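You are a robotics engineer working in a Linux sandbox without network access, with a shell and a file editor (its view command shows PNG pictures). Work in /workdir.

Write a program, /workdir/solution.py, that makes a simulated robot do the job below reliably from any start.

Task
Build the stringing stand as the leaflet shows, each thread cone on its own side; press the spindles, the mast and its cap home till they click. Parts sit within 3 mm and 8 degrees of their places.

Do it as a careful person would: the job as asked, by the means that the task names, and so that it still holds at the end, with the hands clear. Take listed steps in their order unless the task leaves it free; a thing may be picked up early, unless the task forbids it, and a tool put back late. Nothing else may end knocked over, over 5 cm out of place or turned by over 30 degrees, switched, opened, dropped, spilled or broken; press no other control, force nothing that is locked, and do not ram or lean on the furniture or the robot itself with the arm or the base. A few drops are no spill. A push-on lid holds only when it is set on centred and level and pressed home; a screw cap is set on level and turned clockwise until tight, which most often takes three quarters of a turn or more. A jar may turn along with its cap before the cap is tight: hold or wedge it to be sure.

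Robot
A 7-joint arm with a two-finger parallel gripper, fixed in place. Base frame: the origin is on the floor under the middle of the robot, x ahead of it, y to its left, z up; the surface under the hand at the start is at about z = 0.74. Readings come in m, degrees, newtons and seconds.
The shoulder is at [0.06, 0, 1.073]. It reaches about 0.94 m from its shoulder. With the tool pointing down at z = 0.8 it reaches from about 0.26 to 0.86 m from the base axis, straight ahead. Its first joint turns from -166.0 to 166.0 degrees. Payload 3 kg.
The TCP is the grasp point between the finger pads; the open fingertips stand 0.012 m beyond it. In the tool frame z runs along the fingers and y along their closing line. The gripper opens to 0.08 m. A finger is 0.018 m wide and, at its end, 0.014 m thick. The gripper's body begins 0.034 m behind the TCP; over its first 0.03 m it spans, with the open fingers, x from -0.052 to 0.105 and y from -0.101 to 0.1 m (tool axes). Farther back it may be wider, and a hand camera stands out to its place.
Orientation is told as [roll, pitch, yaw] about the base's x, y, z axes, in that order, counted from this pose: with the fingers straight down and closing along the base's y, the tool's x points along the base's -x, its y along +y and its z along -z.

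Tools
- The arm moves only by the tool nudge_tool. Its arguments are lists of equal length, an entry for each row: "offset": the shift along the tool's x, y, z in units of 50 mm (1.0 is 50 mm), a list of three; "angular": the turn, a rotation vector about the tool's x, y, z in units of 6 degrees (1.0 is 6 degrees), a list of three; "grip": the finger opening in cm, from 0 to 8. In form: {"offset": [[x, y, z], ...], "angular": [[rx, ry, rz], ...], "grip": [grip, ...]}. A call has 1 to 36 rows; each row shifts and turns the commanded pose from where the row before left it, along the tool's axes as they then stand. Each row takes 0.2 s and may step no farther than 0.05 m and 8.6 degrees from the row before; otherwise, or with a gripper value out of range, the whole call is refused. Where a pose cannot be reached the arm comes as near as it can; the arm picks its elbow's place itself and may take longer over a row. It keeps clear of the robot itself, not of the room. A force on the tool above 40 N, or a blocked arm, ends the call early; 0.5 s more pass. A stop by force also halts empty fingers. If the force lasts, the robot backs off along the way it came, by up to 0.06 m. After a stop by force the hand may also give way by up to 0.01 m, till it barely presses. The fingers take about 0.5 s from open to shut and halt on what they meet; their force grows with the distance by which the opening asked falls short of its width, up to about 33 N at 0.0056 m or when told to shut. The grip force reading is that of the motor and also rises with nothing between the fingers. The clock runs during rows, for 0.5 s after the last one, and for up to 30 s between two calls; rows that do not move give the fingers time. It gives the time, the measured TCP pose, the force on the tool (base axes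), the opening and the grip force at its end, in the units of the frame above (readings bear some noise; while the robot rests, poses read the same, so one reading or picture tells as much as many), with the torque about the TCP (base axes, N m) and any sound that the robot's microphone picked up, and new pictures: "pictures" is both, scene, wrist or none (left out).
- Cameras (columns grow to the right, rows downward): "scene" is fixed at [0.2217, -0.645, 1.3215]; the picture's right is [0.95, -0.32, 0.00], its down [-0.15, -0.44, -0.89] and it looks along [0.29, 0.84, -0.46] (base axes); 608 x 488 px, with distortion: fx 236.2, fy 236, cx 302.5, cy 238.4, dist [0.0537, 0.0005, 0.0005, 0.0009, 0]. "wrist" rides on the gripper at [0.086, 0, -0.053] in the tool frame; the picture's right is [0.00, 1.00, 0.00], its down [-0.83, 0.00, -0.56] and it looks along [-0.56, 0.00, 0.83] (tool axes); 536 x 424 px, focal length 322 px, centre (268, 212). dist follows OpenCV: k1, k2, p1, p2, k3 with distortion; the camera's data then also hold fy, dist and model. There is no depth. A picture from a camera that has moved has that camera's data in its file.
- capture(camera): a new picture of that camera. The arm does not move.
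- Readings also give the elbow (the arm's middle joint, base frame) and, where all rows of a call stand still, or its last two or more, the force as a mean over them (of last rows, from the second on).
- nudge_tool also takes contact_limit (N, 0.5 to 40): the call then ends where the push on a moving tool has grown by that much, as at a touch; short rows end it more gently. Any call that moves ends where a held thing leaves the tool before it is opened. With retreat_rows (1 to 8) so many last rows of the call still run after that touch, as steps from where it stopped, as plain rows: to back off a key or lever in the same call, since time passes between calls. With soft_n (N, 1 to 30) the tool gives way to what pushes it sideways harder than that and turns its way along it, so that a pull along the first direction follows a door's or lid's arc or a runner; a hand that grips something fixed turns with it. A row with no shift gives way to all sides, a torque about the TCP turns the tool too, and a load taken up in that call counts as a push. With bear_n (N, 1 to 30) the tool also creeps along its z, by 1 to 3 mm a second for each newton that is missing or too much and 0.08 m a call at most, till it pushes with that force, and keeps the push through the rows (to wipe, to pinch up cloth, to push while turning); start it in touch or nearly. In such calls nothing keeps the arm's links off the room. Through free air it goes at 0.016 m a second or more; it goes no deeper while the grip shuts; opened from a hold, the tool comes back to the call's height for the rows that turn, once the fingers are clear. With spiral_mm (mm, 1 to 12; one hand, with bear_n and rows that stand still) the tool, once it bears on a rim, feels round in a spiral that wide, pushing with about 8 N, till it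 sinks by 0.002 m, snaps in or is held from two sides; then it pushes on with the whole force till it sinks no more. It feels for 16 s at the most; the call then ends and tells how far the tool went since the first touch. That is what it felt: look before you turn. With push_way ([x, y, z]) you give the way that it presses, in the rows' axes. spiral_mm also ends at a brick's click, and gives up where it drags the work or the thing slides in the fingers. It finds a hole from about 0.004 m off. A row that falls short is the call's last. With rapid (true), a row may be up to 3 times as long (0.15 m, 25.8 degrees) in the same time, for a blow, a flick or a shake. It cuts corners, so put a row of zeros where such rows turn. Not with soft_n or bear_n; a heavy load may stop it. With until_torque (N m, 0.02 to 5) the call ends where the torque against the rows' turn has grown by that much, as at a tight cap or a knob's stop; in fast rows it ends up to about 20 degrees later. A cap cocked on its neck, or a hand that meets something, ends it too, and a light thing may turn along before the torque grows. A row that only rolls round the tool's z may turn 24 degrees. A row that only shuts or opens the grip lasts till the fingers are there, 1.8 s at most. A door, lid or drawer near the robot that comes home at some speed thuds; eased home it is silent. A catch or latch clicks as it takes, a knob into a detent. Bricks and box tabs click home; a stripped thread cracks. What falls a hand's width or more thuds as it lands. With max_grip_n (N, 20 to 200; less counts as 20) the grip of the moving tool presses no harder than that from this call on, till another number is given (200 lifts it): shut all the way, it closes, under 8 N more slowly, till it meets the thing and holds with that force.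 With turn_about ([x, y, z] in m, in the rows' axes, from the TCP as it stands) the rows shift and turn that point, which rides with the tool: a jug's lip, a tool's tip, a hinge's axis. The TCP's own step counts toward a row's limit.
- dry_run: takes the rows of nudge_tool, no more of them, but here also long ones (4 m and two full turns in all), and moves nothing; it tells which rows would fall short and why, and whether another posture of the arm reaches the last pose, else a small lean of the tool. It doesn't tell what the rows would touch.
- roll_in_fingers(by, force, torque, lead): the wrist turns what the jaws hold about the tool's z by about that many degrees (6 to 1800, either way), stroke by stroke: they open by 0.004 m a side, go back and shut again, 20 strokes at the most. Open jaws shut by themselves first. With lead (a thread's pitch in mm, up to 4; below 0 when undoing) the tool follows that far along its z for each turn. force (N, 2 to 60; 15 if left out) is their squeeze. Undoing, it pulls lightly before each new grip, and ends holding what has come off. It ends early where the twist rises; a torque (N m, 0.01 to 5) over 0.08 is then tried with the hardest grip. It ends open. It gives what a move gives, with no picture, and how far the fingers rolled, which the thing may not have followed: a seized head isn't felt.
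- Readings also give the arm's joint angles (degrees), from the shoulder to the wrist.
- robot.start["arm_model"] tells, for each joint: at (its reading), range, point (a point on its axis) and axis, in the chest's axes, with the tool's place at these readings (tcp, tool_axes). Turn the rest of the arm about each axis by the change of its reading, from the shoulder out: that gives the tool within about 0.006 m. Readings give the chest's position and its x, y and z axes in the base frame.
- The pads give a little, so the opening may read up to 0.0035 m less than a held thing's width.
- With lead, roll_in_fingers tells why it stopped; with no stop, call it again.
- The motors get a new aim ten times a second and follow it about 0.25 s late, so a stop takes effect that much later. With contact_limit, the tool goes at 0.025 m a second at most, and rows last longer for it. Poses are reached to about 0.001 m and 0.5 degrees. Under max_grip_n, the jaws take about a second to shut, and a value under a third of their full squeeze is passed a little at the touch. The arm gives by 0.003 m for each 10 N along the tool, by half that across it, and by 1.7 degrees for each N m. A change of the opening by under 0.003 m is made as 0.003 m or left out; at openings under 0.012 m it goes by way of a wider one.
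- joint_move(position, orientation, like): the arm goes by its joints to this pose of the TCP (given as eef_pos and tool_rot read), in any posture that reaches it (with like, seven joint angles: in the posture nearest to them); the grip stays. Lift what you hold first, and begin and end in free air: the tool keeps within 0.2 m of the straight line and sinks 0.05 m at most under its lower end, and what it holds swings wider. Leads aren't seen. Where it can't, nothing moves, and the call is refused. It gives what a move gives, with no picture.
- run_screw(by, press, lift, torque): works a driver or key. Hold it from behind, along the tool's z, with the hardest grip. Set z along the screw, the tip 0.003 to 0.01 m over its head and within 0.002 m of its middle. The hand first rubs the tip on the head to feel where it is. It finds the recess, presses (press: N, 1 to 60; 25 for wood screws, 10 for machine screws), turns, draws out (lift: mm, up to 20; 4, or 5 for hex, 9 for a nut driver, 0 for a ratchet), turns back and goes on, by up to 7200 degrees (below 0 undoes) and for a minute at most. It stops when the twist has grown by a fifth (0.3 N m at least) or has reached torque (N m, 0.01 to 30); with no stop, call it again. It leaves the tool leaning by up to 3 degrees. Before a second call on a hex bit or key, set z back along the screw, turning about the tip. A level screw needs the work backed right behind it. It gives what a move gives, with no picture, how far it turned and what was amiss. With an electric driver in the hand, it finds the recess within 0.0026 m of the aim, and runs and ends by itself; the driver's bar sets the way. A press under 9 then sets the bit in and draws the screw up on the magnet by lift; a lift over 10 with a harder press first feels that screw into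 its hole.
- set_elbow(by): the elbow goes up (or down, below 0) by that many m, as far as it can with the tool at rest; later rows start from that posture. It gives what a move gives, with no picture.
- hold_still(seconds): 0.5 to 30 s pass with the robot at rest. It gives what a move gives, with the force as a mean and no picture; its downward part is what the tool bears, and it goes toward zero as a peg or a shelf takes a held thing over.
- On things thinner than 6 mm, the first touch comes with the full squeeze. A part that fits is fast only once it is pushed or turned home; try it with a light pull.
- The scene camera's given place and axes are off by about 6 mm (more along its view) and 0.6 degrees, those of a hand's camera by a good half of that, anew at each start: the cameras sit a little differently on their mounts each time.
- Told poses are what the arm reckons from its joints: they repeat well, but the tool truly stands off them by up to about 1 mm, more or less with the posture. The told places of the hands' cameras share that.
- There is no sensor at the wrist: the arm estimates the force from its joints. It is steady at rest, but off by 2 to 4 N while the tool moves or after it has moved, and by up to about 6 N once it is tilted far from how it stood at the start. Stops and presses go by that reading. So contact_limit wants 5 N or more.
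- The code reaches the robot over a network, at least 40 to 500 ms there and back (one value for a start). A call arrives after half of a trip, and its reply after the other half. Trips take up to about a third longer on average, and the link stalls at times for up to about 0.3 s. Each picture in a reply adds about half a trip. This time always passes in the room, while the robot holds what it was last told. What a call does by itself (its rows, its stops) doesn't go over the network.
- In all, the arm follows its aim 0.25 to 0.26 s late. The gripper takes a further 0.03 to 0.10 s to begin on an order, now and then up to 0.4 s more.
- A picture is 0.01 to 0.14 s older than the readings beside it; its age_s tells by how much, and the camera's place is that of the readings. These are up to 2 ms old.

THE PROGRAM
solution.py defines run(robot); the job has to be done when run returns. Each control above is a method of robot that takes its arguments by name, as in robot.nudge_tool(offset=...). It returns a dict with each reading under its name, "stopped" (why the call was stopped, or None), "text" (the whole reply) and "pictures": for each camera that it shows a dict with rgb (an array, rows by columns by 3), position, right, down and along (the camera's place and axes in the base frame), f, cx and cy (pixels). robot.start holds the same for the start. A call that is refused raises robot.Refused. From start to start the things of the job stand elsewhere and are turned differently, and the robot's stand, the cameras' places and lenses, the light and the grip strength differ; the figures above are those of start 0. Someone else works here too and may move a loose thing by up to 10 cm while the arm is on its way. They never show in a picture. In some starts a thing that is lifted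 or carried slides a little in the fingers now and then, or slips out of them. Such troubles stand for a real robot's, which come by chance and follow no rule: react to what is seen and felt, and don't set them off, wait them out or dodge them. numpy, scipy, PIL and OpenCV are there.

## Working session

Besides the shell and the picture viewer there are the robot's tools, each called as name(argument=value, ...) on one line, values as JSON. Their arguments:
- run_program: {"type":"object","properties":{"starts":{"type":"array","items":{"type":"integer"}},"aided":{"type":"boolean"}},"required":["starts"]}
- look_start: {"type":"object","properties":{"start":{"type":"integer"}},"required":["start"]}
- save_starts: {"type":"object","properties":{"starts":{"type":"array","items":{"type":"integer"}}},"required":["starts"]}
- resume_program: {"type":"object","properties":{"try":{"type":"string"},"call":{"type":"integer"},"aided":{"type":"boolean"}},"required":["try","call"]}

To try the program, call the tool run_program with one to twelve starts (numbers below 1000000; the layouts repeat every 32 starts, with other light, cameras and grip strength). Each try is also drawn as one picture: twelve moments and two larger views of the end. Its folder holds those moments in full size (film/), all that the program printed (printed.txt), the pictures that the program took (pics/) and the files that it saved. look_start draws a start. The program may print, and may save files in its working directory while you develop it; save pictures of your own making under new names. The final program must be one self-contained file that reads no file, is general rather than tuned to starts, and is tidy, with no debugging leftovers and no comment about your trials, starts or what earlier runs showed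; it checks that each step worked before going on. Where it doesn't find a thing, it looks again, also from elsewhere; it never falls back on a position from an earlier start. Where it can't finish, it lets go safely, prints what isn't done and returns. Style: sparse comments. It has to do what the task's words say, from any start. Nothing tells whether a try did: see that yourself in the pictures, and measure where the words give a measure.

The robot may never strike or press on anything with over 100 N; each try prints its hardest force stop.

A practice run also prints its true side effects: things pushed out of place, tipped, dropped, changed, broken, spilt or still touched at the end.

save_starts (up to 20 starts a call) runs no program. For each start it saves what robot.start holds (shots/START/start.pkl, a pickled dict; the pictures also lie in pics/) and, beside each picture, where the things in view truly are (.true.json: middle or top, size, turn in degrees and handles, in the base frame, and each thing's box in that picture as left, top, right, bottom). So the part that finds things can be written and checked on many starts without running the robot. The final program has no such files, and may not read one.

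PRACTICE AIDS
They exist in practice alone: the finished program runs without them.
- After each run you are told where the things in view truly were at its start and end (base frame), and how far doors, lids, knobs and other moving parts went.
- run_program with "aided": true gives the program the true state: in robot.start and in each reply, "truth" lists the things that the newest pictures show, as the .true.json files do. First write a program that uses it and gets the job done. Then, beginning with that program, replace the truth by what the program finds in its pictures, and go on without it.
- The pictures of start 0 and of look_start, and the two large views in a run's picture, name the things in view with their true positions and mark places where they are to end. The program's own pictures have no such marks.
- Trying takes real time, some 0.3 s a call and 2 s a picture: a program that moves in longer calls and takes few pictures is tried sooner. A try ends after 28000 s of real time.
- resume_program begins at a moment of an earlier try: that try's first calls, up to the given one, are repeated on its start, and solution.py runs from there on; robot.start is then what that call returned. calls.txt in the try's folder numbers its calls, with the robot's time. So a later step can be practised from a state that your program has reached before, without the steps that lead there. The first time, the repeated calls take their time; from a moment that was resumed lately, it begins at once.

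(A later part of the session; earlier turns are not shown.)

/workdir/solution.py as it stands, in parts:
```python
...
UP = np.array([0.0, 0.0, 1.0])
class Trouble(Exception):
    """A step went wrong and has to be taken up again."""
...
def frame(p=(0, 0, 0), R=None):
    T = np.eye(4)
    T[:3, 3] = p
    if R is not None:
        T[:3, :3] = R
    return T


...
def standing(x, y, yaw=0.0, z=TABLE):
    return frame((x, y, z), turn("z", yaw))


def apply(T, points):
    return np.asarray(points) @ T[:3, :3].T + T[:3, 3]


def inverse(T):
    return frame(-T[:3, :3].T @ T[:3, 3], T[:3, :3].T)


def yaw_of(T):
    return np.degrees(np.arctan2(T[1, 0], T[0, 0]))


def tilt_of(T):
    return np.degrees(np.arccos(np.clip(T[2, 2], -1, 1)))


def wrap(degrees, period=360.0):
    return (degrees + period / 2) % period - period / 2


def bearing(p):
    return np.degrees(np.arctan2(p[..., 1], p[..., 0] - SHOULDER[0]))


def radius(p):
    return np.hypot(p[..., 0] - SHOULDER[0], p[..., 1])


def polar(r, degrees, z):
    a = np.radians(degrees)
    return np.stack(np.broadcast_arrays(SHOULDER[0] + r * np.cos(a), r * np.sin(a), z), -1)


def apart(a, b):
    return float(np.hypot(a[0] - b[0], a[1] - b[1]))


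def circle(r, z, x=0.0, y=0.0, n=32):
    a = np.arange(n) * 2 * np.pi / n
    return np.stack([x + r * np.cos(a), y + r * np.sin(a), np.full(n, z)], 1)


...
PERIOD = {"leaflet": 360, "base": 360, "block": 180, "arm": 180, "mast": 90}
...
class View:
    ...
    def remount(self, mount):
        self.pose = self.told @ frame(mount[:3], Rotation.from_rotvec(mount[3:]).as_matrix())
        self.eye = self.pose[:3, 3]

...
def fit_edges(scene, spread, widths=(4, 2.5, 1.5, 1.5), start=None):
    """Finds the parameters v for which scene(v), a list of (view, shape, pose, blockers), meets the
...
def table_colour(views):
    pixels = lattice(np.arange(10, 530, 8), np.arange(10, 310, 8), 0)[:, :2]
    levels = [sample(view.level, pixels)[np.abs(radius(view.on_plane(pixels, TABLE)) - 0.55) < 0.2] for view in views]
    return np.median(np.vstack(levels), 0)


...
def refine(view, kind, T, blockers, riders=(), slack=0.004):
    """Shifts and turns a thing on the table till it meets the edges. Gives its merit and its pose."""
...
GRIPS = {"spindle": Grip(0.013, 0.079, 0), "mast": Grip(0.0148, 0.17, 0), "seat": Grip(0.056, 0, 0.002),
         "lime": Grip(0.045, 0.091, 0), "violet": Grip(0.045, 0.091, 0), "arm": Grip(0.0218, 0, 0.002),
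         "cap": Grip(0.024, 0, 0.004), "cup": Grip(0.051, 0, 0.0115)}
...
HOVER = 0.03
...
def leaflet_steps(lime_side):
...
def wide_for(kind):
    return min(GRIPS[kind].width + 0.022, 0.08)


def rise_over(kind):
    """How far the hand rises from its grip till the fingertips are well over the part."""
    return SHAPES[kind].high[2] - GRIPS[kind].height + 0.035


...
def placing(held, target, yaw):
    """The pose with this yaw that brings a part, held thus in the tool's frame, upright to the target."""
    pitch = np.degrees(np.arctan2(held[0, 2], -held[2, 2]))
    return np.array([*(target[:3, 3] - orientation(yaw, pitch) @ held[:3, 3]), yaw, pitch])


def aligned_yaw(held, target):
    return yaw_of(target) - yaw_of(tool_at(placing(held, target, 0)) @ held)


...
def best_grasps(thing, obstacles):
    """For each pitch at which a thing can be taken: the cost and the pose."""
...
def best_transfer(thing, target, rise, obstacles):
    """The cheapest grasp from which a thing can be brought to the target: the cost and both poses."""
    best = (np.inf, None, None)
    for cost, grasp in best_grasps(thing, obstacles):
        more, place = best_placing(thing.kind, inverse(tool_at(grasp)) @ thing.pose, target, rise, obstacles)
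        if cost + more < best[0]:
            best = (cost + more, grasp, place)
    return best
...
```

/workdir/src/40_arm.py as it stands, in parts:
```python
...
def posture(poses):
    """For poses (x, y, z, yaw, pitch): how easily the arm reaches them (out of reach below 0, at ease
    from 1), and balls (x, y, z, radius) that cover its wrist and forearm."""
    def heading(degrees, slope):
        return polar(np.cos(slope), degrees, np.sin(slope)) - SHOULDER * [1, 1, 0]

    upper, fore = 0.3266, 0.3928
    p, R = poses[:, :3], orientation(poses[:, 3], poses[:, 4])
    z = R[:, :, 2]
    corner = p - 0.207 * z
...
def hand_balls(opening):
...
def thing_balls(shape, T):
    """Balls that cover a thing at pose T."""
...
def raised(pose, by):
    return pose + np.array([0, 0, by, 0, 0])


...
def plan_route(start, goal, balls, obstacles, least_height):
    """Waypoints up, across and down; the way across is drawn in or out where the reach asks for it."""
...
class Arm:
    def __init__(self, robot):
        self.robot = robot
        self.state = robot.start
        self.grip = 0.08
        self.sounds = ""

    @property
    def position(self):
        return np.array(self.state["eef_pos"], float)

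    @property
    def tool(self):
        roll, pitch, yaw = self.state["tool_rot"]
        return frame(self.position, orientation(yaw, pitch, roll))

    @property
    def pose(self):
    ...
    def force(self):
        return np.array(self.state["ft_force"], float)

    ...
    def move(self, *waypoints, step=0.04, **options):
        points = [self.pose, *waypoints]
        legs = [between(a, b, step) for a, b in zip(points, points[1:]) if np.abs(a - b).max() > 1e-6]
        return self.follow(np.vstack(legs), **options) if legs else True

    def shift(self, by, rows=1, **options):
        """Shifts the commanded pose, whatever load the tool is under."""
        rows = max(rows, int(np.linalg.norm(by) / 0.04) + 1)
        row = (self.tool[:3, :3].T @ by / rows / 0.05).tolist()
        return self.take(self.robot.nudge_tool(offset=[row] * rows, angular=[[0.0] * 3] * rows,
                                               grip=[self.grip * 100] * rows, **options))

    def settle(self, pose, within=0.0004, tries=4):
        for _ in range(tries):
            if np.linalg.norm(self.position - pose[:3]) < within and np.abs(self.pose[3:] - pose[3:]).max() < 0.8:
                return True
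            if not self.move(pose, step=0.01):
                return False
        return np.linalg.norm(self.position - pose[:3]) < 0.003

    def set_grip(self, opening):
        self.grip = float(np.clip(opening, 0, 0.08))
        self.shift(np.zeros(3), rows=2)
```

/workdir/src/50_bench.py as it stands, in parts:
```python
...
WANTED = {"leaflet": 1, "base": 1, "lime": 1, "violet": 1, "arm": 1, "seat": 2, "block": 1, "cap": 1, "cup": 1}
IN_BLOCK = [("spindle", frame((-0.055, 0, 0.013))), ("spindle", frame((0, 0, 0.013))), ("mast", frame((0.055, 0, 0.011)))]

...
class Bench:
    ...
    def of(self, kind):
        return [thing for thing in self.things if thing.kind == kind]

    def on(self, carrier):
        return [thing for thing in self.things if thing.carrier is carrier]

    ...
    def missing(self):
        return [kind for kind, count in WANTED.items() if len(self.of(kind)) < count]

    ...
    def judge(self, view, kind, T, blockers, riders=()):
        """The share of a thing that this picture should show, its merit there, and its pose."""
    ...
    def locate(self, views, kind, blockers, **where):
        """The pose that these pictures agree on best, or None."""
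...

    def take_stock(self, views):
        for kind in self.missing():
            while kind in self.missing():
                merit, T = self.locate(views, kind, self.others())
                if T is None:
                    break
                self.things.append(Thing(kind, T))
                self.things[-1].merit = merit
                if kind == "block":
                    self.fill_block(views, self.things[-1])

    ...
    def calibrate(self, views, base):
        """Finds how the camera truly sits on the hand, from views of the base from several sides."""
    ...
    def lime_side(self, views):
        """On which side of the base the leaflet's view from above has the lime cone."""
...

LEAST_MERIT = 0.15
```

```bash
cd /workdir; python3 - <<'E'
import re
p='src/50_bench.py'; s=open(p).read()
s=s.replace("\n\nLEAST_MERIT = 0.15\n","")
s=s.replace('IN_BLOCK = [','LEAST_MERIT = 0.15\nIN_BLOCK = [',1)
s=s.replace("                self.things[-1].merit = merit\n","")
s=s.replace('''    def take_stock(self, views):''','''    def check(self, view, thing):
        """Brings a loose thing's place up to date. False if it isn't there, None if this picture can't tell."""
        riders = self.on(thing)
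        share, merit, T = self.judge(view, thing.kind, thing.pose, self.others(thing, *riders),
                                     [(rider.shape, rider.pose) for rider in riders])
        if share < 0.5:
            return None
        if merit > LEAST_MERIT:
            thing.place = T
        return bool(merit > LEAST_MERIT)

    def find_again(self, views, thing):
        T = self.locate(views, thing.kind, self.others(thing, *self.on(thing)), centre=thing.middle, reach=0.14)[1]
        if T is not None:
            period = PERIOD.get(thing.kind, 360)
            thing.place = standing(*T[:2, 3], yaw_of(thing.pose) + wrap(yaw_of(T) - yaw_of(thing.pose), period))
        return T is not None

    def fit_base(self, view):
        base = self.of("base")[0]
        held = [(thing.shape, thing.pose) for thing in self.on(self.arm)]

        def scene(v):
            T = base.place @ standing(*v)
            members = [(base.shape, T)] + [(rider.shape, T @ rider.place) for rider in self.on(base)]
            return [(view, shape, U, members + held) for shape, U in members]

        v, support = fit_edges(scene, [0.003, 0.003, 1, 0.001], (8, 5, 3, 2, 1.5))
        return support, base.place @ standing(*v)

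    def fit_upright(self, view, thing, T):
        """Where a part that stands at about T shows."""
        others = self.others(thing)
        v, support = fit_edges(lambda v: [(view, thing.shape, frame((*v, 0)) @ T, others)], [0.0015] * 2, (5, 3, 2, 1.5))
        return support, frame((*v, 0)) @ T

    def fit_held(self, view, part):
        def place(v):
            return frame(v[:3], Rotation.from_rotvec(v[3:], degrees=True).as_matrix()) @ part.place

        v, support = fit_edges(lambda v: [(view, part.shape, view.tool @ place(v), [])],
                               [0.001, 0.0007, 0.0007, 1, 2, 1], (5, 3, 2, 1.5, 1.5))
        return support, place(v)

    def take_stock(self, views):''')
open(p,'w').write(s)
p='src/40_arm.py'; s=open(p).read()
s=s.replace('''    @property
    def pose(self):
        _, pitch''','''    frame = tool

    @property
    def pose(self):
        _, pitch''')
open(p,'w').write(s)
E
cat > src/70_job.py <<'E'


# ---------------------------------------------------------------- the job

CRUISE = 0.135
PECKS = np.vstack([np.zeros((3, 3)), circle(0.001, 0, n=4), circle(0.0018, 0, n=8)])


def overlook(r, degrees, z=1.15, pitch=15, yaw=0):
    return np.array([*polar(r, degrees, z), degrees + yaw, pitch])


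class Job:
    def __init__(self, robot):
        self.arm = Arm(robot)
        self.bench = Bench(self.arm)
        self.steps = []

    @property
    def held(self):
        return next(iter(self.bench.on(self.arm)), None)

    @property
    def base(self):
        return self.bench.of("base")[0]

    def travel(self, goal):
        part = self.held
        balls = hand_balls(self.arm.opening)
        if part:
            balls = np.vstack([balls, thing_balls(part.shape, part.place)])
        if not self.arm.move(*plan_route(self.arm.pose, goal, balls, self.bench.others(part), CRUISE)):
            raise Trouble("the arm was stopped on its way")

    def look_from(self, pose):
        self.travel(pose)
        return self.bench.look()

    def find_base(self):
        here = bearing(self.arm.position)
        poses = [overlook(0.5, here)] + [overlook(0.5, here, pitch=5, yaw=yaw) for yaw in (65, -65)]
        poses += [overlook(r, here + by) for r, by in ((0.44, 0), (0.46, 25), (0.46, -25), (0.64, 0))]
        for pose in poses:
            view = self.look_from(pose)
            if self.bench.table is None:
                self.bench.table = table_colour([view])
            base = self.bench.locate([view], "base", [])[1]
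            if base is not None:
                return base
        raise Trouble("the base is not in sight")

    def survey(self):
        bench = self.bench
        base = self.find_base()
        middle, r = bearing(base[:3, 3]), np.clip(radius(base[:3, 3]), 0.5, 0.66)
        views = [self.look_from(overlook(0.48, middle + by)) for by in (-27, 27, 0)]
        bench.table = table_colour(views)
        base = refine(views[2], "base", base, [], slack=0.012)[1]
        close = [self.look_from(overlook(r + out, middle, 1.05, pitch, yaw))
                 for out, pitch, yaw in ((-0.02, 20, 0), (0, 20, 85), (0.04, 12, 165))]
        bench.calibrate([views[2], *close], base)
        for view in views:
            view.remount(bench.mount)
        bench.take_stock(views)
        for r, by, pitch in ((0.42, 0, 25), (0.42, 30, 25), (0.42, -25, 25), (0.66, 20, 10), (0.66, -20, 10), (0.5, 45, 15)):
            if bench.missing():
                bench.take_stock([self.look_from(overlook(r, middle + by, 1.12, pitch))])
        if bench.missing():
            raise Trouble("not in sight: " + ", ".join(bench.missing()))
        self.steps = leaflet_steps(np.sign(bench.lime_side(views)))

    def review(self, thing):
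        """Looks at a thing and its neighbours from above."""
        view = self.look_from(overlook(np.clip(radius(thing.middle) - 0.06, 0.42, 0.66), bearing(thing.middle), 1.13))
        for other in [other for other in self.bench.things if other.carrier is None]:
            if self.bench.check(view, other) is False:
                self.bench.find_again([view], other)

    def choose(self, step):
        target = frame(UP * step.drop) @ self.base.pose @ step.place
        rise = step.entry - step.drop + HOVER
        plans = []
        for part in self.bench.of(step.kind):
            if part.carrier is not self.base:
                others = self.bench.others(part)
                plans.append((*best_transfer(part, best_grasps(part, others), target, rise, others), part))
        cost, grasp, place, part = min(plans, key=lambda plan: plan[0])
        if cost == np.inf:
            raise Trouble("no way to bring it there")
        return part, grasp, place

    def pick(self, part, grasp):
        arm, bench, before = self.arm, self.bench, part.pose
        arm.set_grip(wide_for(part.kind))
        view = self.look_from(raised(grasp, rise_over(part.kind)))
        if bench.check(view, part.carrier or part) is False:
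            raise Trouble("it is not where it was")
        T = bench.fit_upright(view, part, part.pose)[1]
        grasp = np.array([*apply(T @ inverse(before), grasp[:3]), grasp[3] + wrap(yaw_of(T) - yaw_of(before)), grasp[4]])
        arm.settle(raised(grasp, rise_over(part.kind) - 0.015))
        arm.move(grasp, step=0.005, contact_limit=6)
        arm.settle(grasp)
        arm.set_grip(0)
        if abs(arm.opening - GRIPS[part.kind].width) > 0.003:
            raise Trouble("the grip missed")
        part.place, part.carrier = inverse(arm.tool) @ T, arm
        part.place[1, 3] -= apply(part.place, UP * GRIPS[part.kind].height)[1]
        arm.shift(UP * 0.03, rows=5)

    def sight(self, part, step):
        """Measures the part in the fingers and its place in one picture. Gives that place."""
        bench, base = self.bench, self.base
        view = bench.look()
        part.place = bench.fit_held(view, part)[1]
        T = bench.fit_base(view)[1]
        base.place = standing(*T[:2, 3], yaw_of(T))
        target = base.pose @ step.place
        for host in bench.on(base):
            if host.kind in ("spindle", "mast") and apart(host.place[:3, 3], step.place[:3, 3]) < 0.01:
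                target[:2, 3] = bench.fit_upright(view, host, T @ host.place)[1][:2, 3]
        return target

    def insert(self, part, step, yaw):
        arm = self.arm

        def aim(target, height):
            turned = yaw + wrap(aligned_yaw(part.place, target) - yaw, PERIOD[part.kind]) if part.kind in PERIOD else yaw
            return raised(placing(part.place, target, turned), height)

        arm.settle(aim(self.sight(part, step), step.entry + 0.003))
        for peck in PECKS:
            target = frame(peck) @ self.sight(part, step)
            goal = aim(target, step.drop + 0.002 * step.clicks)
            arm.settle(raised(goal, arm.position[2] - goal[2]))
            way = arm.position[2] - goal[2]
            first = min(way, 0.009)
            if arm.shift(-UP * first, rows=6, contact_limit=5) and way > first:
                arm.shift(-UP * (way - first), rows=int((way - first) / 0.0025) + 1, contact_limit=6)
            if arm.position[2] - goal[2] < 0.002:
                return
            arm.shift(UP * 0.003, rows=2)
        raise Trouble("it doesn't go in")

    def press(self):
        arm = self.arm
        for _ in range(12):
            if "snap" in arm.sounds or arm.force[2] > 33:
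                break
            arm.shift(-UP * 0.0015)
        if "snap" not in arm.sounds:
            raise Trouble("it didn't click")

    def mount(self, step):
        arm = self.arm
        self.review(self.choose(step)[0])
        part, grasp, place = self.choose(step)
        self.pick(part, grasp)
        self.travel(raised(place, step.entry - step.drop + HOVER))
        arm.sounds = ""
        self.insert(part, step, place[3])
        if step.clicks:
            self.press()
            arm.shift(UP * 0.0003 * max(arm.force[2], 0))
        arm.set_grip(GRIPS[part.kind].width + 0.012)
        part.place, part.carrier = step.place, self.base
        arm.shift(UP * rise_over(part.kind), rows=6)


def run(robot):
    job = Job(robot)
    job.survey()
    for step in job.steps:
        job.mount(step)
    job.review(job.base)
E
cat > dev/wrap.py <<'E'


# ---- development tracing
import pickle, time, sys, traceback
np.set_printoptions(precision=4, suppress=True, linewidth=200)
LOG = open("log.txt", "w")
STATE = dict(n=0, job=None, depth=0, pics=0)
def log(*a): print("  " * STATE["depth"] + " ".join(map(str, a)), file=LOG, flush=True)
def short(x):
    if isinstance(x, Thing): return x.kind + short(x.pose)
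    if isinstance(x, Step): return x.name
    if isinstance(x, View): return f"view{getattr(x, 'n', '')}"
    if isinstance(x, np.ndarray) and x.shape == (4, 4): return "[%.4f %.4f %.4f y%.1f t%.1f]" % (*x[:3, 3], yaw_of(x), tilt_of(x))
    if isinstance(x, np.ndarray) and x.shape == (5,): return "(%.4f %.4f %.4f y%.1f p%.1f)" % tuple(x)
    if isinstance(x, (float, np.floating)): return "%.4g" % x
    if isinstance(x, (tuple, list)): return "(" + " ".join(map(short, x[:6])) + ")"
    if isinstance(x, Shape): return "."
    return str(x)[:60]
def trace(cls, name, enter=True):
    if not hasattr(cls, name): return
    f = getattr(cls, name)
    def g(self, *a, **k):
        head = name + " " + " ".join(short(x) for x in a if not (isinstance(x, list) and x and isinstance(x[0], tuple)))
        if enter:
            log(">", head); STATE["depth"] += 1
        try:
            r = f(self, *a, **k)
        except Trouble as e:
            log("!! Trouble", name, e); raise
        finally:
            if enter: STATE["depth"] -= 1
        if not enter: log(head, "->", short(r))
        elif r is not None: log("<", short(r))
        return r
    setattr(cls, name, g)
for n, v in list(vars(Job).items()):
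    if callable(v) and not n.startswith("_") and n not in ("look_from",): trace(Job, n)
for n, v in list(vars(Bench).items()):
    if callable(v) and not n.startswith("_") and n not in ("of", "on", "others", "missing", "look", "judge"): trace(Bench, n, False)
class Spy:
    def __init__(s, r): s.r, s.start = r, r.start
    def __getattr__(s, name):
        def g(**k):
            o = getattr(s.r, name)(**k); STATE["n"] += 1
            if name != "capture":
                heard = [l for l in o["text"].splitlines() if l.startswith("heard") or "out of reach" in l]
                log(f"#{STATE['n']} t{o['time_s']} x{len(k.get('grip', []))} {o['eef_pos']} {o['tool_rot']} F{o['ft_force']} w{o['gripper_width']} j5={o['joint angles'][4]}", str(o["stopped"] or "")[:90], *heard)
            return o
        return g
_look = Bench.look
def look(self):
    v = _look(self); v.n = STATE["n"]; STATE["pics"] += 1
    pickle.dump(dict(rgb=v.rgb.astype(np.uint8), told=v.told, f=v.f, centre=v.centre, tool=v.tool, opening=v.opening, mount=self.mount, table=self.table,
                     things=[(t.kind, t.place, -1 if t.carrier is None else -2 if t.carrier is self.arm else self.things.index(t.carrier)) for t in self.things]), open(f"v{v.n}.pkl", "wb"))
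    return v
Bench.look = look
_run = run
def run(robot):
    t0, c0 = time.time(), time.process_time()
    try:
        _run(Spy(robot))
    except Exception:
        log(traceback.format_exc()); print(traceback.format_exc()[-400:])
    print(f"{STATE['n']} calls {STATE['pics']} pics {time.time() - t0:.0f}s cpu {time.process_time() - c0:.0f}s")
E
cat > mk.sh <<'E'
cd /workdir; cat src/*.py "$@" > solution.py; python3 -c "import ast;ast.parse(open('/workdir/solution.py').read())"
E
sh mk.sh dev/wrap.py
```

```text
(no output)
```

run_program(starts=[0])

```text
start 0: the program ran to its end; ended at 361 s after 234 calls; force stops 0; side effects: ss cone0 is still touched; picture: runs/016_start0/film.png
truly, at the start (base frame, m): stringing stand base middle [0.532, 0.428, 0.753], turned 35.0 degrees; cone seat middle [0.422, 0.239, 0.751], turned -130.0 degrees; lime thread cone middle [0.418, 0.554, 0.798], turned 134.0 degrees; cone seat middle [0.268, 0.363, 0.751], turned 162.0 degrees; violet thread cone middle [0.468, 0.678, 0.798], turned 0.0 degrees; thread guide arm middle [0.699, 0.092, 0.746], turned -65.0 degrees; small bead cup middle [0.217, 0.615, 0.753], turned 33.0 degrees; cone spindle middle [0.681, 0.312, 0.803], turned -27.0 degrees; cone spindle middle [0.73, 0.288, 0.803], turned -27.0 degrees; square mast middle [0.779, 0.263, 0.85], turned -27.0 degrees; mast cap middle [0.607, 0.248, 0.75], turned -69.0 degrees
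truly, at the end (base frame, m): stringing stand base middle [0.532, 0.428, 0.753], turned 35.0 degrees; cone seat middle [0.463, 0.404, 0.777], turned -119.0 degrees; lime thread cone middle [0.465, 0.404, 0.839], turned 122.0 degrees; cone seat middle [0.578, 0.484, 0.777], turned -173.0 degrees; violet thread cone middle [0.468, 0.678, 0.798], turned 0.0 degrees; thread guide arm middle [0.699, 0.092, 0.746], turned -65.0 degrees; small bead cup middle [0.217, 0.615, 0.753], turned 33.0 degrees; cone spindle middle [0.578, 0.484, 0.802], turned -31.0 degrees; square mast middle [0.779, 0.263, 0.85], turned -27.0 degrees; mast cap middle [0.607, 0.248, 0.75], turned -69.0 degrees; spindle block middle [0.73, 0.288, 0.754], turned -27.0 degrees; stringing stand leaflet middle [0.826, 0.493, 0.873], turned -46.0 degrees
  job.mount(step)
    ~~~~~~~~~^^^^^^
  File "solution.py", line 1207, in g
    r = f(self, *a, **k)
  File "solution.py", line 1166, in mount
    self.insert(part, step, place[3])
    ~~~~~~~~~~~^^^^^^^^^^^^^^^^^^^^^^
  File "solution.py", line 1207, in g
    r = f(self, *a, **k)
  File "solution.py", line 1148, in insert
    raise Trouble("it doesn't go in")
<run_path>.Trouble: it doesn't go in

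234 calls 41 pics 391s cpu 52s
```

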